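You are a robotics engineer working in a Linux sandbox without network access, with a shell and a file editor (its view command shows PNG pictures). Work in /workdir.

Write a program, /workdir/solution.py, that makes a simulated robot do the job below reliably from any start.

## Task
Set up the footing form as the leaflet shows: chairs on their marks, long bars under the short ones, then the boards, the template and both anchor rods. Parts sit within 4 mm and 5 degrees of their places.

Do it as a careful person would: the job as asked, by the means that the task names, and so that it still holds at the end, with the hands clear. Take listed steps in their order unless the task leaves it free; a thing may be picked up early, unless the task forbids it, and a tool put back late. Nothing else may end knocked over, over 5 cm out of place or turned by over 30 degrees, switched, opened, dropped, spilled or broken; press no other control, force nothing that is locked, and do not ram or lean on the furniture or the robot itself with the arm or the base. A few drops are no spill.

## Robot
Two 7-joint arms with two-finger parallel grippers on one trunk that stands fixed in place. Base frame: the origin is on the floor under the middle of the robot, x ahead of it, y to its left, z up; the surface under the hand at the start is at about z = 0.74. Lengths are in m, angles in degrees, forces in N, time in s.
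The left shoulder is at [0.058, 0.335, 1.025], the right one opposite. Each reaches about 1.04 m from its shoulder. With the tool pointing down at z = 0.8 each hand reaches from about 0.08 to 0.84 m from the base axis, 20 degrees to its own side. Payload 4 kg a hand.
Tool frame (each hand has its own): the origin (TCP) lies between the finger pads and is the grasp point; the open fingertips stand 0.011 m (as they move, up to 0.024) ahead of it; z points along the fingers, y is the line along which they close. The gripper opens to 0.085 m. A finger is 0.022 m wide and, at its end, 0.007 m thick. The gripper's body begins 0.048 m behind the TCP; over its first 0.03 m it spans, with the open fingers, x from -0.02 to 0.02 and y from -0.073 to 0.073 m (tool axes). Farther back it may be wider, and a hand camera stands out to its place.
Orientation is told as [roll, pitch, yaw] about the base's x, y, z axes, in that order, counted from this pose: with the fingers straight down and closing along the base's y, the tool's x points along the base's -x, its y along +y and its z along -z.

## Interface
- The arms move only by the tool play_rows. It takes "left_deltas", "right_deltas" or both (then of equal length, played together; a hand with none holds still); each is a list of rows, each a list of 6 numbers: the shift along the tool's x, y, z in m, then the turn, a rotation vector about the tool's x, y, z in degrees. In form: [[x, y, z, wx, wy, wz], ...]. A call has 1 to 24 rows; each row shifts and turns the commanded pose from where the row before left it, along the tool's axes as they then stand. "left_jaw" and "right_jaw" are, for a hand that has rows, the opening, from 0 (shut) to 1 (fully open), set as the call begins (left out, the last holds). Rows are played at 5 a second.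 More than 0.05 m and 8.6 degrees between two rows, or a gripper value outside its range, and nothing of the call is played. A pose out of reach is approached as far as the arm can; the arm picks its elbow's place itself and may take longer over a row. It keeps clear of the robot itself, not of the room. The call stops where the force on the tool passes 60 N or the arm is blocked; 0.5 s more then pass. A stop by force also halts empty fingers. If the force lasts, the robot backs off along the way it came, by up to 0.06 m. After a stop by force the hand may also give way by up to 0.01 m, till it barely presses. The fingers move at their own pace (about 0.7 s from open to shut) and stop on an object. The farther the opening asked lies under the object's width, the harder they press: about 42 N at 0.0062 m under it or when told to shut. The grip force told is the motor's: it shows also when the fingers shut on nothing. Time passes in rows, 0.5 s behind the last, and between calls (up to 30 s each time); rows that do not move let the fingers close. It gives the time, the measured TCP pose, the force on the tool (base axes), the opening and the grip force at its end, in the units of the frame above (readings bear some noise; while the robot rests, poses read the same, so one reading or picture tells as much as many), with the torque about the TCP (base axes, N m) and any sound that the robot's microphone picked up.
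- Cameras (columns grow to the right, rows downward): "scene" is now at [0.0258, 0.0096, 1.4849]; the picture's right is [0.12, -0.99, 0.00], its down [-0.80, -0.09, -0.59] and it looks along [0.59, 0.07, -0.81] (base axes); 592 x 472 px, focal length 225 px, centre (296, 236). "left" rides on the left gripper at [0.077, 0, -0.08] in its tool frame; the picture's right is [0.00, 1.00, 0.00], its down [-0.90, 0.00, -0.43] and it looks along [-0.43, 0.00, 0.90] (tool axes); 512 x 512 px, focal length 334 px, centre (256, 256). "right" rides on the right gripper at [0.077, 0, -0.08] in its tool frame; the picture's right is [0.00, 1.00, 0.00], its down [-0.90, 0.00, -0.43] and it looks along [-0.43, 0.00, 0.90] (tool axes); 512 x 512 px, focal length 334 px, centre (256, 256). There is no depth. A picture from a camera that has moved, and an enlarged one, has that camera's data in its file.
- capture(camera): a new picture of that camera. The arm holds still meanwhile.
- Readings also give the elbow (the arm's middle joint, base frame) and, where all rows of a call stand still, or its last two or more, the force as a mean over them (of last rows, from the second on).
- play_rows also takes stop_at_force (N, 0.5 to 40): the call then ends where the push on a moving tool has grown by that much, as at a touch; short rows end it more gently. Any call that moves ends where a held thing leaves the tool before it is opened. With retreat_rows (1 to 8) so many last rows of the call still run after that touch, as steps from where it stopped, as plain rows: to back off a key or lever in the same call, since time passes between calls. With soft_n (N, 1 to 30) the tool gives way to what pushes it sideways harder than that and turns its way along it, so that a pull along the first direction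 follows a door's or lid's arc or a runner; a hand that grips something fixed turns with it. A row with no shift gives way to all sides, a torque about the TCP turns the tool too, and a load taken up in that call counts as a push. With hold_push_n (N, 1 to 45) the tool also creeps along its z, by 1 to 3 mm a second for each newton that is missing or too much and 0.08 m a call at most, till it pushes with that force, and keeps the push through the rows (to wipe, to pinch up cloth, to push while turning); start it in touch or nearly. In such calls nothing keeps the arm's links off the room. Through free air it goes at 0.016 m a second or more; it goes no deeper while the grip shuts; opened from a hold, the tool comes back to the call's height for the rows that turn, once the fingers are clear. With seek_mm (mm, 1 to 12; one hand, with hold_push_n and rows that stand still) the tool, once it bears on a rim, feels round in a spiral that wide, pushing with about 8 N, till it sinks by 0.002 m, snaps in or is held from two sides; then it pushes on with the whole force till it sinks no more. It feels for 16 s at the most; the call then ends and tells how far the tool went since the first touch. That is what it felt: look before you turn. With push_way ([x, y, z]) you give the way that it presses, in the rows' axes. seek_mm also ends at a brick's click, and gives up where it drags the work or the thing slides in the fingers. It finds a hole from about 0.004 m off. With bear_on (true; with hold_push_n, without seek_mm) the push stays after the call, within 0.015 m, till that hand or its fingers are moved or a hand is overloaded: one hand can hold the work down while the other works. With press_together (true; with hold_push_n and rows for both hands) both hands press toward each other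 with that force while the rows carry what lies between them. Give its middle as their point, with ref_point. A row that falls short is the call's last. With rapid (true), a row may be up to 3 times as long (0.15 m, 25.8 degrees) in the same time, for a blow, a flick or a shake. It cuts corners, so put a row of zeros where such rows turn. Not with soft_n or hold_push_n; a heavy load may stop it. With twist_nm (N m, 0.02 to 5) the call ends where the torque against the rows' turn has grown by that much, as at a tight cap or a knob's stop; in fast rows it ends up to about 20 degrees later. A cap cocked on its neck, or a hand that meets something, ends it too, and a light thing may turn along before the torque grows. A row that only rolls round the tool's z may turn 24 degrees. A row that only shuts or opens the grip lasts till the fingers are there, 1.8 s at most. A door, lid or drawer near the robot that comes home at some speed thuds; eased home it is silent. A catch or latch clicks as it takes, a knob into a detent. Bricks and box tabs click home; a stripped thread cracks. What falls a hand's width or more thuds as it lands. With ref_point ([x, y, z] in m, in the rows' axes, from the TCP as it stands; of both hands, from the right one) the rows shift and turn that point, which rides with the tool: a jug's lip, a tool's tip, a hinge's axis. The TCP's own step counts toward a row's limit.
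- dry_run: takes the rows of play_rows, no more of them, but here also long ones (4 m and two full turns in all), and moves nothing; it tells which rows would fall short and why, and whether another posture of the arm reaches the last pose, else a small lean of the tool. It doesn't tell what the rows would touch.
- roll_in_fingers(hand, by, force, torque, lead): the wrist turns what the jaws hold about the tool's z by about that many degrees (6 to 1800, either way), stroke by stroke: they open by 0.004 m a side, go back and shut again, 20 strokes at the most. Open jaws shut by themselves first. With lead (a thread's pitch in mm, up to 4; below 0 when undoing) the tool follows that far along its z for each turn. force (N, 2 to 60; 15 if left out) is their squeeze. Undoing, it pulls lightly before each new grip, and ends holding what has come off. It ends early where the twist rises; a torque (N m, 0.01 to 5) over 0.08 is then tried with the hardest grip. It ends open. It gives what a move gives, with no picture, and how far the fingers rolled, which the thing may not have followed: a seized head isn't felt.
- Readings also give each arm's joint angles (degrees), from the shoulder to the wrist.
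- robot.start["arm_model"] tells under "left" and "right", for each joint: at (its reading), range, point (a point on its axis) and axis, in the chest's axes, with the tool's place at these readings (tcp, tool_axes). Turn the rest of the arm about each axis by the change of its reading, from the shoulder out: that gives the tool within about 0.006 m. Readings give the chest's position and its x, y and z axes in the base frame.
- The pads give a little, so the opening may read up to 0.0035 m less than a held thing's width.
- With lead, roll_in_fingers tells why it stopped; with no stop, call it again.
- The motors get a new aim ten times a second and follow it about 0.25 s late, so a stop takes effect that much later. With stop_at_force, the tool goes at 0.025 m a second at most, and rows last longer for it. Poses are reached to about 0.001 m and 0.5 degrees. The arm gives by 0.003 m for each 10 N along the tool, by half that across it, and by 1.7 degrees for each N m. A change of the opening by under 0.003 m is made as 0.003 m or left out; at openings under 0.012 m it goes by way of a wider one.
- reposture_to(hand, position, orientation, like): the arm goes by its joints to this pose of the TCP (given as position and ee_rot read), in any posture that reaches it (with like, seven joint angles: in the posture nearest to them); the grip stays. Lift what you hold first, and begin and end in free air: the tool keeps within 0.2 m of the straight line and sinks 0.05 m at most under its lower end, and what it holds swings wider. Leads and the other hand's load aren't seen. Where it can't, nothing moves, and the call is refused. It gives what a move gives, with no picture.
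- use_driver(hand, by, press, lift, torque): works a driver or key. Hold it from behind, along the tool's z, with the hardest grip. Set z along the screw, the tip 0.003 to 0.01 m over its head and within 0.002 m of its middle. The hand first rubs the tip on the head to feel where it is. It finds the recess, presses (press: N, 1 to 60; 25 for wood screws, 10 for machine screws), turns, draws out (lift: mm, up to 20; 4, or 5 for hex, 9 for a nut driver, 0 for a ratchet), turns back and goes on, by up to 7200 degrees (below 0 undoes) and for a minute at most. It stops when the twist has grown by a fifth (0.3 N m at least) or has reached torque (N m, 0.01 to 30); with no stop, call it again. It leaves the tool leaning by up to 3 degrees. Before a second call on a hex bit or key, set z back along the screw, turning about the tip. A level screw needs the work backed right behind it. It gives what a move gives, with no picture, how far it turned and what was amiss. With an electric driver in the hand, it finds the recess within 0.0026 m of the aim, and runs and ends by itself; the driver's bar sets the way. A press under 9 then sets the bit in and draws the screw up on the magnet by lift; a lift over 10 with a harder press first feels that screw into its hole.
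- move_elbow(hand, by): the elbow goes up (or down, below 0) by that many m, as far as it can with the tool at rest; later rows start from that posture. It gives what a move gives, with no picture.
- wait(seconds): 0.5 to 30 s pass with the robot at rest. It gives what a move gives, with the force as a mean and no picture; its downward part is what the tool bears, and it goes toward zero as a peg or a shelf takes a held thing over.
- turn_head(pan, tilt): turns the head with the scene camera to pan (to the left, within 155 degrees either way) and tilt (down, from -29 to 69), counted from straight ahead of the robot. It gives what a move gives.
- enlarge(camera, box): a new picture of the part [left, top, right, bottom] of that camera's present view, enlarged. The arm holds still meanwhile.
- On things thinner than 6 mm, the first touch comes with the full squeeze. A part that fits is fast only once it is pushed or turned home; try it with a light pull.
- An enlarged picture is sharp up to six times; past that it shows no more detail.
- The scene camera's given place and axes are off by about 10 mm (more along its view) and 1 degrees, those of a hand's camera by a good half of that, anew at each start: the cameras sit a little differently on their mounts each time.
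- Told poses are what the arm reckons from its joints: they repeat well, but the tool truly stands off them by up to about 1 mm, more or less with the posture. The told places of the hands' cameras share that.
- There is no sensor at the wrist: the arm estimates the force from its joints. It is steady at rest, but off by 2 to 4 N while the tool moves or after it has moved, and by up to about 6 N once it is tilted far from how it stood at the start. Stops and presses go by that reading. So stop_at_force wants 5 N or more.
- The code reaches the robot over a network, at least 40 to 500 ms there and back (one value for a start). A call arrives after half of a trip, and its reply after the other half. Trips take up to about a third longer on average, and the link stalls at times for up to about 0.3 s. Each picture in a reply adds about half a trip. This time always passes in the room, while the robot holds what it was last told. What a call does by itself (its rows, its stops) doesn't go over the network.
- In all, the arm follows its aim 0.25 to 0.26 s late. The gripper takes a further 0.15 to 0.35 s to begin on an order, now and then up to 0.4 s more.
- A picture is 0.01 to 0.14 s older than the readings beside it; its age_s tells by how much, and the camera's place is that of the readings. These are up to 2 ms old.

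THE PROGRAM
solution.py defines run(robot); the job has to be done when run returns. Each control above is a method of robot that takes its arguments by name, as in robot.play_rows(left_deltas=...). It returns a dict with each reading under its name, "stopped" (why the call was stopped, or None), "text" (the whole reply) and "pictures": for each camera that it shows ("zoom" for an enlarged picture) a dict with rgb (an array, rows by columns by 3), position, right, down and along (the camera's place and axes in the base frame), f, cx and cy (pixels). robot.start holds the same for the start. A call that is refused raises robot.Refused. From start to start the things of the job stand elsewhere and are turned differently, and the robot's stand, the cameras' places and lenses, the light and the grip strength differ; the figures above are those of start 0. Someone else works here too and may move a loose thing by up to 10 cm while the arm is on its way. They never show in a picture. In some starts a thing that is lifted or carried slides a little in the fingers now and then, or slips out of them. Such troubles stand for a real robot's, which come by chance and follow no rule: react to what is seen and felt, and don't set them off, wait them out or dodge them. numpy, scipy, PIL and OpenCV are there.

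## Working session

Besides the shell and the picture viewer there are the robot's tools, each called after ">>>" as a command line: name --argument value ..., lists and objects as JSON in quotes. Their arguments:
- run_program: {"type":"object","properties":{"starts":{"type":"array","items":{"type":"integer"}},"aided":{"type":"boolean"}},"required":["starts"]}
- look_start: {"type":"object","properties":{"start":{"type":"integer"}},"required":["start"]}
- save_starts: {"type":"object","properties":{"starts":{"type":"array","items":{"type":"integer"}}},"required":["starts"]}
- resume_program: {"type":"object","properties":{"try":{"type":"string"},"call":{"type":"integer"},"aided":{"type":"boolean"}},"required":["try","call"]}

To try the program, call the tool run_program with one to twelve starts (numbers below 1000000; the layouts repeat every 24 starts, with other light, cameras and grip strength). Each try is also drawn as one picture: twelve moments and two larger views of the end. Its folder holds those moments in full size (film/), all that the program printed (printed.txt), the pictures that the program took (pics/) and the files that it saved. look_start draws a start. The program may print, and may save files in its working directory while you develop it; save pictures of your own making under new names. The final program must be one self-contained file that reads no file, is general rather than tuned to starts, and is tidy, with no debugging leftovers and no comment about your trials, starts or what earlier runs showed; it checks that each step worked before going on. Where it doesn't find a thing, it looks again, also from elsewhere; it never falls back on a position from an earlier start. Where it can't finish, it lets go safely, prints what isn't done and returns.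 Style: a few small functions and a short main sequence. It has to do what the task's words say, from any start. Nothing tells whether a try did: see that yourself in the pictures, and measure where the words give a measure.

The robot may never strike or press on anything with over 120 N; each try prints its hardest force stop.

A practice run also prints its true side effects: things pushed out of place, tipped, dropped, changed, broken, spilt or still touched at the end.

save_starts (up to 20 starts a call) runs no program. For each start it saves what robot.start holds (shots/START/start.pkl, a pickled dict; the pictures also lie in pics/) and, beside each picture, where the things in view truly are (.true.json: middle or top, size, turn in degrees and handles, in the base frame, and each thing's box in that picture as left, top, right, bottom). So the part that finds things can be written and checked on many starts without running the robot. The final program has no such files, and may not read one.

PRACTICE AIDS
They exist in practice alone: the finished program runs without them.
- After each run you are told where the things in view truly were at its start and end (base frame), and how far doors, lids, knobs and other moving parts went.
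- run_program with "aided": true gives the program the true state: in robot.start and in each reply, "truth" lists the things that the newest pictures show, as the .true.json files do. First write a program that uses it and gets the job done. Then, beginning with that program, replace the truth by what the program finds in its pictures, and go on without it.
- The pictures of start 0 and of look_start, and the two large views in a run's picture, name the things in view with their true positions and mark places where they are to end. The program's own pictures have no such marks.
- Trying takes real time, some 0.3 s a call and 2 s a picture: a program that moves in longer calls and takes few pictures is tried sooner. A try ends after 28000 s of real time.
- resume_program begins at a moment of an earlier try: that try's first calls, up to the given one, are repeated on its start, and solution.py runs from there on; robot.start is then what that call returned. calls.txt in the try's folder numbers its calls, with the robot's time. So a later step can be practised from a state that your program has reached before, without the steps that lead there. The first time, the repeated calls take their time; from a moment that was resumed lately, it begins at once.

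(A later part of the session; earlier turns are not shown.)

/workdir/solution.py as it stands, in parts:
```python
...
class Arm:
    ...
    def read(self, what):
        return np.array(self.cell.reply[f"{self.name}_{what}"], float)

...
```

```bash
cd /workdir && cat dev/build.sh && cat dev/tail.py && dev/build.sh dev/common.py dev/tail.py && python -c "import ast;ast.parse(open('solution.py').read())" && wc solution.py
```

```text
#!/bin/sh
cd /workdir && cat src/*.py "$@" > solution.py && python3 -m pyflakes solution.py 2>/dev/null; python3 -c "import ast;ast.parse(open('/workdir/solution.py').read())"

# ---- dev instrumentation
import pickle, time, traceback
LOG=open('log.txt','w'); TRUTH={}; CELL=[]; NPIC=[0]; PICS=True; NCALL=[0]
def log(*a):
    print(f"[{CELL[0].reply.get('time',0):.0f}s c{NCALL[0]}]" if CELL else '',*a,file=LOG,flush=True)
def save(tag,views,things,others=()):
    if not PICS: return
    ims=[cv2.resize(im,(int(im.shape[1]*640/im.shape[0]),640),interpolation=cv2.INTER_AREA) for im in (overlay(v,things,2,others) for v in views)]
    NPIC[0]+=1; cv2.imwrite(f'o{NPIC[0]:03d}_{tag}.jpg',np.hstack(ims))
def hook(owner,name,after=None,before=None):
    f=owner[name] if isinstance(owner,dict) else getattr(owner,name)
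    def g(*a,**k):
        if before: before(*a,**k)
        try: r=f(*a,**k)
        except Setback as e:
            if not getattr(e,'told',0):
                log('SETBACK in',name,e,[terr(x) for x in FITS[:1]+FITS[-1:]],f'#{NPIC[0]+1}'); e.told=1
                if LAST and FITS: save('setback',LAST,FITS[:1])
            raise
        if after: after(r,*a,**k)
        return r
    if isinstance(owner,dict): owner[name]=g
    else: setattr(owner,name,g)
G=globals(); LAST=[]; FITS=[]
def terr(t): return err(t,TRUTH['now']) if TRUTH.get('now') else f'{t.kind} {np.round(t.middle,4)} s{t.share:.2f}/{t.count}'
hook(G,'refine',lambda r,thing,views,*a,**k:(LAST.__setitem__(slice(None),views),FITS.append(r)))
REM=[]; pk=lambda L:[(t.kind,t.pose) for t in L]
def packed(views):
    d=[pack(v) for v in views]
    for x in d: x['rgb']=cv2.imencode('.png',x['rgb'])[1]
    return d
def after_rem(r,part,views,others,anchors,pivot,*a):
    REM.append(r)
    if len(REM)==1 and PICS: pickle.dump((packed(views),pk([part]),pk(others),pk(anchors),pivot,TRUTH.get('now')),open(f'm{NPIC[0]+1:03d}.pkl','wb'))
hook(G,'remeasure',after_rem)
def clear(*a): FITS.clear(); REM.clear()
hook(G,'choose_plan',lambda r,c,part,goals,arms:len(arms)==1 and log(' plan',part.kind,part.at.round(3),show_plan(r)))
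RE=[]; TG=[0]; hook(G,'recheck',None,lambda t,f,n:RE.insert(0 if t is TG[0] else len(RE),f))
hook(G,'look_closely',lambda r,c,arm,part,n=1:RE and (save('look',LAST,c.loose(),c.things()),log('  look',terr(RE[0]),' '.join(f'{f.share*100:.0f}/{f.count}' for f in RE[1:]),f'#{NPIC[0]}')),lambda c,arm,t,*a:(clear(),RE.clear(),TG.__setitem__(0,t)))
def after_track(r,c,arm):
    r=REM[0]; d=arm.load.pose@inv(HELD[0]); save('track',LAST,[r,c.base,*c.placed()],c.things())
    log('  track',terr(r),'fits',len(FITS),'inhand',np.round((d@frame((0,0,.015)))[:3,3]*1000-(0,0,15),1),np.round(turn_of(d)/DEG,1),'open',arm.read('opening'),f'#{NPIC[0]}')
hook(G,'track',after_track,clear)
hook(G,'inspect',lambda r,c,arm,part,exp:(save('inspect',LAST,[part,c.base,*c.placed()],c.things()),log('  inspect',terr(REM[0]),'off',np.round((inv(exp)@part.pose)[:3,3]*1000,1),np.round(turn_of(inv(exp)@part.pose)/DEG,1),'others',' '.join(f'{f.share*100:.0f}' for f in REM[1:]),f'#{NPIC[0]}')),clear)
def dump(c):
    idx=lambda t:next((i for i,p in enumerate(c.parts) if p is t),None)
    pickle.dump(dict(start=START,head=c.head,tint=c.tint,wide=packed([c.wide])[0],fix=pk(c.fixtures),parts=pk(c.parts),slots=[idx(s.part) for s in c.slots],bench=c.bench,setbacks=c.setbacks,
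        arms=[(a.offset,a.camera,a.tint,a.aim) for a in c.arms],reply={k:v for k,v in c.reply.items() if k!='pictures'}),open(f's{NCALL[0]}.pkl','wb'))
hook(Cell,'check_base',lambda r,c,v:FITS and FITS[-1].share<.8 and log('   base',terr(FITS[-1])))
hook(G,'fill',lambda r,c,slot:slot.part or log('not filled',slot.kind),lambda c,slot:(dump(c),log('FILL',slot.kind,slot.pose[:3,3].round(3))))
hook(G,'set_aside',None,lambda c,part,*a:log('ASIDE',part.kind))
hook(G,'let_go',None,lambda c,arm,o:log('  let go at',np.round((arm.pose@arm.load.pose)[:3,3],4),'F',arm.read('force')))
hook(G,'lower',lambda r,c,arm,goal,f:r or log('  NOT DOWN',np.round((arm.pose-tool_for(arm,goal))[:3,3]*1000,1),arm.read('force')))
hook(G,'sink',lambda r,arm,goal,h,f=8:log(f'   sink to {h*1000:.0f}: at {height_over(arm,goal)*1000:.1f} off',np.round((arm.carried.middle-arm.load.moved(goal).middle)[:2]*1000,1),f'ang {misfit(arm.carried,goal)[1]/DEG:.1f}',arm.read('force'),'stop'*bool(arm.cell.reply['stopped'])))
HELD=[0]
hook(G,'put_away',None,lambda c,arm:log('PUT AWAY',arm.load.kind))
for n in ('insert','lay_down','approach','build','look_round','empty_hand'): hook(G,n)
hook(G,'pick_up',lambda r,c,part,plan:HELD.__setitem__(0,plan.arm.load.pose))
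def after_play(r,arm,rows,aim,**k):
    rep=arm.cell.reply
    if not r and not (k.get('stop_at_force') and 'as much as was asked' in str(rep['stopped']) and arm.load): log('   play failed',arm.name,str(rep['stopped'])[:90],np.round(gap(aim,arm.told()),4),arm.read('joint angles'),arm.read('force'))
    snd=[l[:150] for l in rep['text'].split('\n') if 'sound' in l or 'thud' in l or 'heard' in l]
    if snd: log('   SOUND',snd)
hook(Arm,'play',after_play)
hook(Arm,'can_follow',lambda r,arm,goals:r or log('   dry run refuses',arm.name))
hook(Cell,'__init__',lambda r,c,robot:CELL.append(c))
def before_stock(c,views):
    T=list(TRUTH.get('all',{}).values())
    pickle.dump((packed(views),T,START,c.base.pose,pk(c.fixtures),pk(c.parts),c.setbacks),open(f'data{c.setbacks}.pkl','wb'))
hook(Cell,'take_stock',lambda r,c,views:log('stock',len(c.parts),len(c.fixtures),[k for k in PARTS if c.missing(k)],' '.join(f'{t.share*100:.0f}' for t in c.parts)),before_stock)
hook(Cell,'overview',None,lambda c:TRUTH.pop('all',0))
_run=run
def resume(robot,path):
    global START
    d=pickle.load(open(path,'rb')); START=d['start']; real=robot
    class R:
        start=START
        def __getattr__(s,n): return getattr(real,n)
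    mk=lambda L:[Thing(k,p) for k,p in L]
    init=Cell.__init__
    def new(c,robot):
        init(c,robot); c.reply=d['reply']; c.head,c.tint,c.bench,c.setbacks=d['head'],d['tint'],d['bench'],d['setbacks']
        w=d['wide']; w['rgb']=cv2.imdecode(w['rgb'],1); c.wide=View(w,w['pose']); c.fixtures,c.parts=mk(d['fix']),mk(d['parts']); c.base=c.fixtures[0]
        c.slots=form_slots(c.base.pose)
        for s,i in zip(c.slots,d['slots']): s.part=None if i is None else c.parts[i]
        for a,x in zip(c.arms,d['arms']): a.offset,a.camera,a.tint,a.aim=x
    Cell.__init__=new
    saved=G['look_round']
    def once(c): G['look_round']=saved
    G['look_round']=once
    NCALL[0]=int(path.split('/s')[-1][:-4])
    return R()
def run(robot):
    global START
    START={k:v for k,v in robot.start.items() if k!='pictures'}
    def seen(r,**k):
        NCALL[0]+=1
        if 'pictures' in r and r['pictures'] and r.get('truth'):
            TRUTH['now']=TRUTH.get('last',[])+r['truth']; TRUTH['last']=r['truth']
            for t in r['truth']: TRUTH.setdefault('all',{})[(t['name'],round(t['centre'][0],2),round(t['centre'][1],2))]=t
    for n in ('capture','enlarge','play_rows','dry_run','reposture_to','turn_head'): hook(robot,n,seen)
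    if RESUME: robot=resume(robot,RESUME)
    t0=time.time()
    try: _run(robot)
    except Exception as e:
        log(traceback.format_exc()); print('EXC',repr(e))
    c=CELL[0]
    if TRUTH.get('now') and c.base:
        T=robot.capture(camera='scene').get('truth'); b=[x for x in T if x['name']=='casting board'][0]; E=[]
        for s in form_slots(flat(*b['centre'][:2],TABLE+PLATE,yaw_of(c.base.pose))):
            m=Thing(s.kind,s.pose).middle; d=min([x['centre']-m for x in T if NAMES.get(x['name'])==s.kind] or [m],key=norm)
            if norm(d)<0.06: E.append((round(norm(d)*1000,1),s.kind))
        log('FINAL',len(E),sorted(E)[::-1][:3]); print(len(E),sorted(E)[::-1][:2])
    m=f'filled {sum(bool(s.part) for s in c.slots)} setbacks {c.setbacks} real {time.time()-t0:.0f}s cpu {time.process_time():.0f}s'; print(m); log(m)
RESUME=None
  2139  12450 104380 solution.py
```

```bash
cd /workdir && cat src/c_arm.py src/e_cell.py src/f_plan.py
```

```text
# ---------------------------------------------------------------- arms

UPPER_ARM, FOREARM, WRIST, REACH, FULL_OPEN = 0.4208, 0.3143, 0.3095, 0.732, 0.085
CAMERA = frame((0.077, 0, -0.08), (0, -25.5 * DEG, 0)) @ flat(0, 0, 0, np.pi / 2)


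class Setback(Exception):
    """A step that did not work and may be tried again."""


class Arm:
    """One arm. Its poses are the told ones, corrected by what its camera has seen."""

    def __init__(self, cell, name):
        self.cell, self.robot, self.name = cell, cell.robot, name
        self.side = 1 if name == "left" else -1
        self.shoulder = np.add(self.robot.start["chest position"], (0.058, 0.335 * self.side, 0))
        self.home = tool_pose((0.45, 0.6 * self.side, 1.04), 0.5 * self.side)
        self.offset, self.camera, self.tint = np.eye(4), CAMERA, 0.0
        self.aim, self.asked = self.told(), FULL_OPEN
        self.load = None  # the part in the fingers, in the tool's frame
        self.grasp = None  # the same, as it was taken or where it last slid to
        self.plan = None  # how it was taken

    def read(self, what):
        return np.array(self.cell.reply[f"{self.name}_{what}"], float)

    def told(self):
        turn = Rotation.from_euler("xyz", self.read("ee_rot"), degrees=True).as_rotvec()
        return frame(self.read("position"), turn) @ np.diag([-1., 1, -1, 1])

    @property
    def pose(self):
        return self.offset @ self.told()

    @property
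    def opening(self):
        return min(round(float(self.read("opening")), 3), FULL_OPEN)

    @property
    def squeezing(self):
        return self.read("opening") > self.asked + 0.0015

    @property
    def holding(self):
        """Whether the fingers have stopped at the width of the part."""
        width = self.plan.grip.width
        return (self.asked + width) / 2 < self.read("opening") < width + 0.003

    @property
    def carried(self):
        return self.load.moved(self.pose @ self.load.pose)

    @property
    def wound(self):
        """Whether the joints have drifted far from the plain posture with the elbow up."""
        joints = self.read("joint angles")
        return min(joints[[1, 5]]) < 0 or abs(joints[[2, 4]]).max() > 75

    def span(self, tools):
        """From the shoulder to the wrist."""
        return tools[..., :3, 3] - WRIST * tools[..., :3, 2] - self.shoulder

    def twist(self, tools):
        """About how far the last joint stands from the middle of its range."""
        span = self.span(tools)
        return wrap(heading_and_lean(tools)[0] - np.arctan2(span[..., 1], span[..., 0]))

    def strain(self, tools):
        """How awkward each pose is with the elbow up; infinite out of reach."""
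        length, along = norm(self.span(tools), axis=-1), unit(self.span(tools))
        cosine = np.clip((FOREARM ** 2 + length ** 2 - UPPER_ARM ** 2) / (2 * FOREARM * length), -1, 1)[..., None]
        forearm = cosine * along - np.sqrt(1 - cosine ** 2) * unit((0, 0, 1) - along[..., 2:] * along)
        bend = np.arccos(np.clip((forearm * tools[..., :3, 2]).sum(-1), -1, 1)) / DEG
        stoop = np.arccos(np.clip((self.span(tools) - FOREARM * forearm)[..., 2] / UPPER_ARM, -1, 1)) / DEG
        twist = abs(self.twist(tools)) / DEG
        strain = (np.maximum(abs(length - 0.52) - 0.14, 0) / 0.04) ** 2 + (twist / 100) ** 4 \
            + (np.maximum(abs(bend - 55) - 35, 0) / 15) ** 2 + (np.maximum(22 - stoop, 0) / 10) ** 2
        return np.where((length > 0.28) & (length < REACH) & (bend < 112) & (twist < 140), strain, np.inf)

    def drawn_in(self, tool):
        """The pose, moved toward the shoulder on its level if it is out of reach."""
        span = self.span(tool)
        excess = norm(span[:2]) - np.sqrt(max(REACH ** 2 - span[2] ** 2, 0.01))
        return frame(np.r_[-max(excess, 0) * unit(span[:2]), 0]) @ tool

    def between(self, a, b, step=0.045, turn=7.5 * DEG):
        """Poses on the straight way from a to b that keep the last joint inside its range."""
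        (heading, lean), (goal_heading, goal_lean) = heading_and_lean(a), heading_and_lean(b)
        swing = wrap(goal_heading - heading)
        swing += 2 * np.pi * round((self.twist(b) - self.twist(a) - swing) / (2 * np.pi))
        count = max(norm(b[:3, 3] - a[:3, 3]) / step, (abs(swing) + norm(goal_lean - lean)) / turn, 1)
        return [tool_pose(a[:3, 3] + t * (b[:3, 3] - a[:3, 3]), heading + t * swing, lean + t * (goal_lean - lean))
                for t in np.linspace(0, 1, int(np.ceil(count - 0.02)) + 1)[1:]]

    def rows(self, goals, **sizes):
        """The told poses on the way through the goals, and the rows that lead there."""
        poses = [self.aim]
        for goal in goals:
            poses += self.between(poses[-1], inv(self.offset) @ goal, **sizes)
        steps = [inv(a) @ b for a, b in zip(poses, poses[1:])]
        return poses[1:], [np.r_[step[:3, 3], turn_of(step) / DEG].tolist() for step in steps]

    def play(self, rows, aim, **options):
        """Tells whether the rows led to the aim. Rows add up on the commanded pose, so that is kept track of."""
        reply = self.cell.reply = self.robot.play_rows(**{f"{self.name}_deltas": rows}, **options)
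        distance, angle = gap(aim, self.told())
        if reply["stopped"] or "out of reach" in reply["text"]:
            self.aim = self.told()
        else:
            self.aim = aim if options else part_way(aim, self.told(), 0.3 if distance < 0.003 else 1)
        return not reply["stopped"] and distance < 0.008 and angle < 4 * DEG

    def move(self, *goals, step=0.045, **options):
        """Goes through the goals; tells whether it got there."""
        poses, rows = self.rows(goals, step=step)
        return all(self.play(rows[i:i + 24], poses[i:i + 24][-1], **options) for i in range(0, len(rows), 24))

    def set_jaws(self, opening):
        self.asked = float(np.clip(opening, 0, FULL_OPEN))
        self.play([[0.0] * 6] * 2, self.aim, **{f"{self.name}_jaw": self.asked / FULL_OPEN})

    def can_follow(self, goals):
        rows = self.rows(goals, step=0.5, turn=45 * DEG)[1]
        return "fall short" not in self.robot.dry_run(**{f"{self.name}_deltas": rows[:24]})["text"]

    def reposture(self, tool):
        """Goes by the joints to the pose, with the elbow up and the wrist unwound."""
        told = inv(self.offset) @ tool
        angles = Rotation.from_matrix(told[:3, :3] @ np.diag([-1, 1, -1])).as_euler("xyz", degrees=True)
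        bearing = np.arctan2(*self.span(told)[1::-1])
        like = [-self.side * bearing / DEG, 25, 0, 85, 0, 60, -self.side * self.twist(told) / DEG]
        self.cell.reply = self.robot.reposture_to(hand=self.name, position=told[:3, 3].tolist(),
                                                  orientation=angles.tolist(), like=[float(a) for a in like])
        self.aim = self.told()

    def solids(self):
        """The gripper and the links, as they stand."""
        things = [Thing("hand", self.pose, gripper_shape(self.opening))]
        joints = [self.shoulder, self.read("elbow"), self.shoulder + self.span(self.pose)]
        for a, b in zip(joints, joints[1:]):
            link = Shape()
            link.cylinder(-0.05, norm(b - a) + 0.05, 0.06)
            axis = np.cross((1, 0, 0), b - a)
            things.append(Thing("link", frame(a, unit(axis) * np.arctan2(norm(axis), (b - a)[0])), link))
        return things

    def viewpoint(self, target, distance, twist, lean, aside):
        """The tool pose from which the camera looks at the target from that far."""
        bearing = np.arctan2(*(target - self.shoulder)[1::-1])
        tool = tool_pose((0, 0, 0), bearing + twist, lean * np.array([np.cos(bearing + aside), np.sin(bearing + aside)]))
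        return frame(target - apply(tool @ CAMERA, (0, 0, distance))) @ tool


@lru_cache(None)
def hand_points(*openings):
    """Points on the gripper at these openings, and the room that each wants on top of the least."""
    points = np.unique(np.vstack([gripper_shape(opening).skin for opening in openings]), axis=0)
    return points, np.interp(-points[:, 2], (0.015, 0.05, 0.1, 0.3), (0, 0.003, 0.006, 0.02))


def clearance(points, margins, things, limit):
    """The least room between the points, less their margins, and the things, up to the limit."""
    margins = np.broadcast_to(margins, len(points))
    for thing in things:
        corners, reach = thing.corners, limit + margins
        near = np.nonzero(points[:, 2] - reach < corners[:, 2].max())[0]
        outside = np.maximum(corners.min(0) - points[near], points[near] - corners.max(0)).max(1)
        near = near[outside < reach[near]]
        if len(near):
            limit = min(limit, (thing.distance(points[near], reach[near].max()) - margins[near]).min() + 1e-9)
        if limit < 0:
            break
    return limit


# ---------------------------------------------------------------- the cell

PARTS = {"long board": 2, "short board": 2, "template": 1, "chair": 4, "long bar": 2, "short bar": 2, "rod": 2}
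HOLDERS = ("rod block", "bar rest")
SEARCH_ORDER = (["long board", "short board"], ["template"], ["chair"], ["long bar", "short bar"], ["rod"])
TILES = ((-0.76, -0.2), (-0.3, 0.3), (0.2, 0.84))
CALIBRATION_VIEWS = ((0.33, 0, 28, 0), (0.3, 95, 22, -10), (0.26, 40, 38, 25), (0.28, -45, 35, -25), (0.32, -100, 22, 10))
SKYLINE = TABLE + HIGH + PIN
SURVEY_SPOTS = ((0.55, 0.52), (0.8, 0.52), (0.82, 0.36), (0.85, 0.2), (0.58, 0.24))


class Cell:
    """The robot, its cameras, and what is known to stand on the bench."""

    def __init__(self, robot):
        self.robot, self.reply = robot, robot.start
        self.arms = [Arm(self, "right"), Arm(self, "left")]
        self.head, self.tint, self.wide = np.eye(4), 0.0, None
        self.base, self.fixtures, self.parts, self.slots, self.bench = None, [], [], [], WORKSPACE
        self.setbacks, self.failed = 0, Counter()

    def things(self, but=None):
        return [thing for thing in [*self.fixtures, *self.parts] if thing is not but]

    def placed(self):
        return [slot.part for slot in self.slots if slot.part]

    def loose(self):
        return [part for part in self.parts if part not in self.placed()]

    def on_bench(self, points):
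        """Which points lie well inside the bench's edges."""
        return ((points[..., :2] > np.add(self.bench[::2], 0.03)) & (points[..., :2] < np.add(self.bench[1::2], -0.03))).all(-1)

    def blockers(self):
        return [solid for arm in self.arms for solid in arm.solids()]

    def hand_picture(self, arm):
        return self.robot.capture(camera=arm.name)["pictures"][arm.name]

    def hand_view(self, arm):
        return View(self.hand_picture(arm), arm.pose @ arm.camera, self.blockers(), arm.tint)

    def scene_view(self, points):
        """An enlarged picture that holds the points."""
        pixels, size = self.wide.project(points), np.array(self.wide.rgb.shape[1::-1])
        middle, half = (pixels.min(0) + pixels.max(0)) / 2, np.maximum(np.ptp(pixels, axis=0) / 2, size / 12)
        box = np.clip([middle - half, middle + half], 0, size).ravel()
        picture = self.robot.enlarge(camera="scene", box=[int(side) for side in box])["pictures"]["zoom"]
        return View(picture, self.head @ told_pose(picture), self.blockers(), self.tint)

    def tiles(self):
        return [self.scene_view(list(product((0.4, 1.0), span, (TABLE, TABLE + 0.06)))) for span in TILES]

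    def room(self, arm, tool, floor=TABLE):
        """How far the hand and its load would be from everything."""
        points, margins = hand_points(arm.opening)
        if arm.load:
            carried = apply(arm.load.pose, arm.load.shape.skin)
            points, margins = np.vstack([points, carried]), np.r_[margins, np.zeros(len(carried))]
        points = apply(tool, points)
        return min(clearance(points, margins, self.things(), 0.04), (points[:, 2] - margins).min() - floor)

    def travel(self, arm, goal):
        """Takes the hand up, over everything that could stand on the bench, and down to the goal."""
        if goal is not arm.home:
            self.make_way(arm)
        start = arm.pose
        floor = SKYLINE if norm((start - goal)[:2, 3]) > 0.04 else TABLE
        for level in max(start[2, 3], goal[2, 3]) + np.arange(0, 0.3, 0.02):
            ends = [raised(pose, level - pose[2, 3]) for pose in (start, goal)]
            way = [arm.drawn_in(pose) for pose in [ends[0], *arm.between(*ends)]]
            if all(self.room(arm, pose, floor) > 0.02 for pose in way):
                break
        else:
            raise Setback("there is no free way")
        for leg in (way[:1], way[1:], [goal]):
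            distance, angle = gap(arm.pose, leg[-1])
            if (distance > 0.001 or angle > DEG / 2) and not arm.move(*leg):
                raise Setback(f"the {arm.name} arm did not get there")

    def make_way(self, arm):
        self.park(next(other for other in self.arms if other is not arm))

    def park(self, arm):
        try:
            if gap(arm.pose, arm.home)[0] > 0.02:
                self.travel(arm, arm.home)
        except Setback:
            arm.move(arm.drawn_in(raised(arm.pose, max(1.04 - arm.pose[2, 3], 0))))
        if arm.wound or gap(arm.pose, arm.home)[0] > 0.02:
            arm.reposture(arm.home)

    def go_look(self, arm, target, distance=0.32, twist=0, lean=25, aside=0):
        """Brings the camera over the target, leaning as suits the arm; tells whether it can."""
        views = [(arm.viewpoint(np.array(target), distance, twist * DEG, (lean + more) * DEG, aside * DEG), more)
                 for more in range(-15, 40, 5)]
        for tool, _ in sorted(views, key=lambda view: arm.strain(view[0]) + abs(view[1]) / 12):
            if arm.strain(tool) < 4.5 and self.room(arm, tool, SKYLINE) > 0.02:
                self.travel(arm, tool)
                return True
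        return False

    def calibrate_hand(self, arm, around):
        """Measures the camera's mount; gives the casting board's pose by that arm's readings."""
        shots = [(self.hand_picture(arm), arm.pose, self.blockers())
                 for view in CALIBRATION_VIEWS if self.go_look(arm, around, *view)]
        fingertips = sight_fingertips([shot[0] for shot in shots])
        views = [View(picture, tool @ fingertips[0].pose, blockers) for picture, tool, blockers in shots]
        arm.tint, sightings = bench_tint(views), []
        for view in views:
            view.tint = arm.tint
            sightings += [(view, board) for board in sight_casting_board(view, area_around(around, 0.24))]
        if len(sightings) < 2:
            raise Setback(f"the {arm.name} camera does not show the casting board")
        arm.camera, pose = solve_mount(sightings, fingertips)
        return pose

    def calibrate(self):
        """Sets all three cameras right by the casting board."""
        self.reply = self.robot.turn_head(pan=(0, 15, -15)[self.setbacks % 3], tilt=50)
        for arm in self.arms:
            arm.reposture(arm.home)
        picture = self.robot.capture(camera="scene")["pictures"]["scene"]
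        self.head, self.wide = np.eye(4), View(picture, told_pose(picture))
        tiles = self.tiles()
        self.tint = bench_tint(tiles)
        for view in tiles:
            view.tint = self.tint
        seen = [board for view in (tiles[1], tiles[0], tiles[2]) for board in sight_casting_board(view, WORKSPACE)]
        if not seen:
            raise Setback("the casting board is not in view")
        seen, self.fixtures = seen[0].pose, find_leaflet(tiles[1])
        poses = [self.calibrate_hand(arm, (*seen[:2, 3], TABLE + PLATE)) for arm in self.arms]
        pose = flat(*(poses[0] + poses[1])[:2, 3] / 2, TABLE + PLATE, yaw_of(poses[0]))
        for arm, own in zip(self.arms, poses):
            arm.offset = frame(pose[:3, 3] - own[:3, 3]) @ arm.offset
            arm.shoulder += pose[:3, 3] - own[:3, 3]
        self.head = pose @ flat(0, 0, 0, np.pi * (pose[:3, 0] @ seen[:3, 0] < 0)) @ inv(seen)
        self.base = Thing("casting board", pose)

    def overview(self):
        """Pictures of the whole bench from the head and from both hands, from other sides each time."""
        views, twist = [], (0, 50, -50, 25, -25)[self.setbacks % 5]
        for arm in self.arms[::-1]:
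            spots = [(x, arm.side * y) for x, y in SURVEY_SPOTS] + [self.base.at[:2] + (0.17, 0)] * (arm.side < 0)
            spots += [self.base.at[:2]] * bool(self.setbacks)
            views += [self.hand_view(arm) for spot in spots if self.go_look(arm, (*spot, TABLE), twist=twist)]
            self.park(arm)
        return self.tiles() + views

    def check_base(self, views):
        fit = settle(self.base, views, self.things(but=self.base))
        if fit.count > 200 and (not fit.confirmed or gap(fit.pose, self.base.pose)[0] > 0.006):
            raise Setback("the casting board is not where it was")

    def recheck_things(self, views):
        """Keeps the things that are still where they were."""
        placed = self.placed()
        for thing in [thing for thing in self.things() if thing.kind in PATTERNS and thing is not self.base]:
            fit = settle(thing, views, self.things(but=thing), self.base if thing in placed else None)
            if fit.confirmed and (thing in placed or credible(fit, views, self.things(but=thing))):
                thing.adopt(fit)
            elif fit.refuted or thing not in placed:
                self.forget(thing)

    def take_stock(self, views):
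        """Brings what is known up to date with an overview."""
        self.bench = find_bench(views[:3])
        self.fixtures = [self.base, *find_leaflet(views[1]), *[thing for thing in self.fixtures if thing.kind in HOLDERS]]
        self.recheck_things(views)
        for kind in HOLDERS:
            if all(fixture.kind != kind for fixture in self.fixtures):
                self.fixtures += detect([kind], views, self.things(), self.bench)
        for kinds in SEARCH_ORDER:
            wanted = [kind for kind in kinds for _ in range(self.missing(kind))]
            self.parts += detect(wanted, views, self.things(), self.bench, self.setbacks > 0)
        for slot in self.slots:
            if self.missing(slot.kind) and not clashes(Thing(slot.kind, slot.pose), self.parts, 0.4):
                self.parts += detect_in_form(slot.kind, slot.pose, views, self.things(), self.base)
            slot.part = next((part for part in self.parts if slot.holds(part)), None)

    def forget(self, thing):
        self.parts = [part for part in self.parts if part is not thing]
        self.fixtures = [fixture for fixture in self.fixtures if fixture is not thing]
        for slot in self.slots:
            slot.part = None if slot.part is thing else slot.part

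    def missing(self, kind):
        return PARTS[kind] - sum(part.kind == kind for part in self.parts)


# ---------------------------------------------------------------- planning grips

Grip = namedtuple("Grip", "tool width cost")
Stance = namedtuple("Stance", "cost part tool opening")
Plan = namedtuple("Plan", "cost arm grip pick place")
PAD = np.array([(x, 0, z) for x in np.linspace(-0.011, 0.011, 12) for z in np.linspace(-0.037, 0, 20)])


def pad_at(pitch, heading, width):
    """A tool pose that leans toward its camera's side, and points all over its pad."""
    tool = tool_pose((0, 0, 0), heading, pitch * DEG * np.array([np.cos(heading), np.sin(heading)]))
    return tool, apply(tool, PAD + (0, 0, fingertip_reach(width)))


def pinch(x, top, depth, pitch, width, cost=0.0, heading=0.0):
    """A grip across the part about x, with the pads that deep under the height top."""
    tool, pad = pad_at(pitch, heading, width)
    lowest = pad[:, 2].min()
    shift = (x - pad[pad[:, 2] <= lowest + depth, 0].mean(), 0, top - depth - lowest)
    return Grip(frame(shift) @ tool, width, cost + ((pitch - 15) / 35) ** 2)


def stub_grip(pitch):
    """A rod by the thread over its nut, with the fingers leaning toward the tip."""
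    tool, pad = pad_at(pitch, np.pi, BAR)
    corner = pad[pad[:, 0].argmin()]
    shift = (NUT_TOP + 0.0025 - corner[0], 0, max(-corner[2], -0.0155 - pad[:, 2].min()))
    return Grip(frame(shift) @ tool, BAR, ((pitch - 50) / 12) ** 2)


def washer_grip(pitch, side):
    """A lying rod by the top of its washer, where there is no room or reach to close across it."""
    tool = tool_pose((0.0015, 0, 0.0118 + fingertip_reach(0.003)), side * np.pi / 2)
    return Grip(frame(turn=(side * pitch * DEG, 0, 0)) @ tool, 0.003, 8)


def side_grips(kind):
    """For a part that has fallen over. A flat board is too wide for the jaws, so one finger goes into a notch."""
    past_notch = (NOTCH + TAB) / 2
    xs, z, top, width, depths = {
        "chair": ([0], 0.035, POSTS / 2, POSTS, (0.024, 0.018)),
        "short board": (both(WALL_Y + past_notch), HIGH - NOTCH_DEPTH / 2, THICK / 2, TAB, (0.016, 0.012)),
        "long board": (both(WALL_X + past_notch), NOTCH_DEPTH / 2, THICK / 2, TAB, (0.016, 0.012)),
    }[kind]
    ways = [pinch(z, top, depth, pitch, width, (depths[0] - depth) / 0.002, heading) for depth, pitch, heading
            in product(depths, (-60, -52, -45, -35, 0, 20, 35, 45, 52, 60), (0, np.pi))]
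    onto_side = np.full(3, -120 * DEG / 3 ** 0.5)
    return [grip._replace(tool=frame((x, 0, 0), onto_side) @ grip.tool) for grip, x in product(ways, xs)]


@lru_cache(None)
def grips(kind, fallen):
    """The ways to hold a part, as tool poses in its frame."""
    pitches = (-15, 0, 15, 25, 35, 45, 55, 65)
    if fallen and kind in FALLEN:
        ways = side_grips(kind)
    elif kind == "chair":
        ways = [pinch(0, 0.05, 0.03, pitch, POSTS) for pitch in (-45, -30, *pitches)]
    elif kind == "rod":
        ways = [stub_grip(pitch) for pitch in (42, 48, 54, 60)]
        ways += [pinch(x, 0, depth, pitch, BAR, cost + abs(x) / 0.02, heading) for x, (depth, cost), pitch, heading
                 in product((-0.02, -0.032, -0.045), ((0.008, 1), (0.0046, 2)), pitches[:-2], (0, np.pi))]
        ways += [washer_grip(pitch, side) for pitch, side in product((0, 20, 40), (-1, 1))]
    elif kind in ROUND:
        ways = [pinch(x, 0, depth, pitch, BAR, cost + (x / 0.02) ** 2) for x, (depth, cost), pitch
                in product((0, -0.015, 0.015, -0.035, 0.035), ((0.009, 0), (0.0046, 1)), pitches)]
    elif kind == "template":
        ways = [pinch(x, THICK, 0.016, pitch, 0.038, (x / 0.03) ** 2)
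                for x, pitch in product((0, -0.03, 0.03, -0.06, 0.06), pitches)]
    else:
        ways = [pinch(x, HIGH, depth, pitch, THICK, cost + (x / 0.03) ** 2) for x, (depth, cost), pitch
                in product((0, -0.025, 0.025, -0.05, 0.05), ((0.028, 0), (0.019, 1)), pitches)]
    part = Thing(kind, np.eye(4))
    return [grip for grip in ways
            if part.distance(apply(grip.tool, hand_points(round(grip.width + 0.004, 3))[0]), 0.01).min() > 0.0012]


def likenesses(kind, pose):
    """The poses in which the part looks the same."""
    turns = {"chair": 4, "rod": 1}.get(kind, 2)
    return [pose @ flat(0, 0, 0, 2 * np.pi * turn / turns) for turn in range(turns)]


def ways_to_take(kind, pose):
    """Poses, each with a cost, in which the hand may take the part to be."""
    if kind not in ROUND:
        rolls = [(0, 0)]
    elif pose[2, 0] > 0.7:
        rolls = [(roll, 0) for roll in range(0, 360, 12)]
    else:
        rolls = [(roll, (roll / 12) ** 2) for roll in (0, -10, 10, -20, 20, -30, 30)]
    return [(same @ frame(turn=(roll * DEG, 0, 0)), cost) for same in likenesses(kind, pose) for roll, cost in rolls]


def ways_to_pick(part):
    """A slim part that lies may also be taken askew, so that the closing fingers swing it round."""
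    ways, middle = ways_to_take(part.kind, part.pose), frame(part.middle)
    lying = part.pose[2, 0] < 0.7 if part.kind in ROUND else part.kind == "chair" and part.fallen
    skews = [sign * skew for skew in (7, 15, 22, 30, 37, 45, 60) for sign in (-1, 1) if lying]
    return ways + [(middle @ flat(0, 0, 0, skew * DEG) @ inv(middle) @ pose, cost + 6 + abs(skew) / 3)
                   for pose, cost in ways if cost < 1 for skew in skews]


def leanings(kind, pose):
    """The pose, then ever more leaning ones with their costs: a short board on its edge, a long one in the notches."""
    most, cost = {"short board": (10, 2), "long board": (4, 4)}.get(kind, (0, 0))
    ways = [(pose, 0)]
    for tilt, sign in product(np.arange(0.5, most + 0.1, 0.5), (-1, 1)):
        pivot = frame((0, -sign * THICK / 2, 0) if kind == "short board" else (0, 0, NOTCH_DEPTH))
        ways.append((pose @ pivot @ frame(turn=(sign * tilt * DEG, 0, 0)) @ inv(pivot), 4 + cost * tilt))
    return ways


def ways_to_place(kind, pose):
    """A board at the end of the arm's reach may be set down leaning, from where it rocks upright."""
    return [(leaning, cost + more) for same, cost in ways_to_take(kind, pose) for leaning, more in leanings(kind, same)]


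def stance(grip, part, pose, others):
    """The cost of the tightness around the hand at a part, and the best opening for it."""
    tool, best = pose @ grip.tool, (np.inf, 0)
    axis = 0 if part.kind in ROUND else 2
    skewed = abs(pose[:3, axis] @ part.pose[:3, axis]) < 0.995
    if skewed and (grip.width < BAR or clearance(apply(pose, part.shape.skin), 0, others, 0.004) < 0.003):
        return best
    for margin in (0.012, 0.018, 0.026, 0.034) if skewed else (0.004, 0.006, 0.009):
        opening = round(min(grip.width + 2 * margin, FULL_OPEN), 3)
        points, margins = hand_points(round(grip.width, 3), opening)
        if (points @ tool[2, :3] - margins).min() + tool[2, 3] < TABLE + 0.0012:
            break
        room = clearance(apply(tool, points), margins, others, 0.007)
        if room < 0.0012:
            break
        points, margins = hand_points(opening)
        room = clearance(apply(tool, points), margins, [part], room)
        if room > 0.0012:
            best = min(best, (((0.007 - room) / 0.002) ** 2, opening))
    return best


def strains(arm, grip, ways):
    tools = np.array([pose for pose, _ in ways]) @ grip.tool
    return np.maximum(arm.strain(tools), arm.strain(raised(tools, 0.03))) + [cost for _, cost in ways]


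def best_stance(grip, ways, costs, others, part_at):
    best = Stance(np.inf, None, None, 0)
    for i in np.argsort(costs)[:24]:
        if costs[i] < best.cost:
            pose = ways[i][0]
            tightness, opening = stance(grip, part_at(pose), pose, others)
            if costs[i] + tightness < best.cost:
                best = Stance(costs[i] + tightness, pose, pose @ grip.tool, opening)
    return best


def plans(cell, arms, part, goals, others, wanted):
    """The best few ways to move the part to a goal among the other things; grips that have failed cost more."""
    picks, options, found = ways_to_pick(part), [], []
    for arm, grip in product(arms, grips(part.kind, part.fallen)):
        own = grip.cost + 3 * cell.failed[arm, id(grip)]
        costs = strains(arm, grip, picks), strains(arm, grip, goals)
        options.append((own + costs[0].min() + costs[1].min(), own, arm, grip, costs))
    for least, own, arm, grip, costs in sorted(options, key=lambda option: option[0]):
        if least > 60 or len(found) >= wanted and least > found[wanted - 1].cost:
            break
        pick = best_stance(grip, picks, costs[0], others, lambda pose: part)
        place = best_stance(grip, goals, costs[1], others, part.moved) if pick.cost < np.inf else pick
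        if place.cost < np.inf:
            found.append(Plan(own + pick.cost + place.cost, arm, grip, pick, place))
            found.sort(key=lambda plan: plan.cost)
    return found[:wanted]


def cost_of(cell, part, goals, others):
    return min((plan.cost for plan in plans(cell, cell.arms, part, goals, others, 1)), default=np.inf)


def spare_places(cell, part, rest, goals, others):
    """Poses of the part at rest on free bench, each with the cost of taking it from there to the goals."""
    holds = [(grip.cost + strains(arm, grip, goals).min(), arm, same @ grip.tool)
             for arm, grip in product(cell.arms, grips(part.kind, part.moved(rest).fallen))
             for same in likenesses(part.kind, rest) if (same @ grip.tool)[2, 2] < -0.5]
    holds = sorted(holds, key=lambda hold: hold[0])[:32]
    spots, places = list(product(np.arange(0.46, 0.82, 0.04), np.arange(-0.62, 0.7, 0.04))), []
    for yaw in np.arange(0, 360 // len(likenesses(part.kind, rest)) if rest[2, 2] > 0.7 else 360, 22.5) * DEG:
        level = np.array([flat(x, y, TABLE, yaw) for x, y in spots])
        points = np.array([apply(pose @ rest, part.shape.core) for pose in level])
        room = np.min([thing.distance(points.reshape(-1, 3), 0.06).reshape(len(spots), -1).min(1)
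                       for thing in others], 0)
        costs = np.min([arm.strain(level @ tool) + cost for cost, arm, tool in holds], 0)
        costs += (0.06 - room) / 0.005 + norm(level[:, :3, 3] - part.at, axis=1) / 0.3
        costs[(room < 0.02) | ~cell.on_bench(points).all(1)] = np.inf
        for i in np.argsort(costs)[:4]:
            onward = cost_of(cell, part.moved(level[i] @ rest), goals, others) if costs[i] < np.inf else np.inf
            if onward < np.inf:
                cost = onward + (0.06 - room[i]) / 0.01
                places += [(pose, cost + more) for pose, more in ways_to_take(part.kind, level[i] @ rest)]
                break
    return places
```

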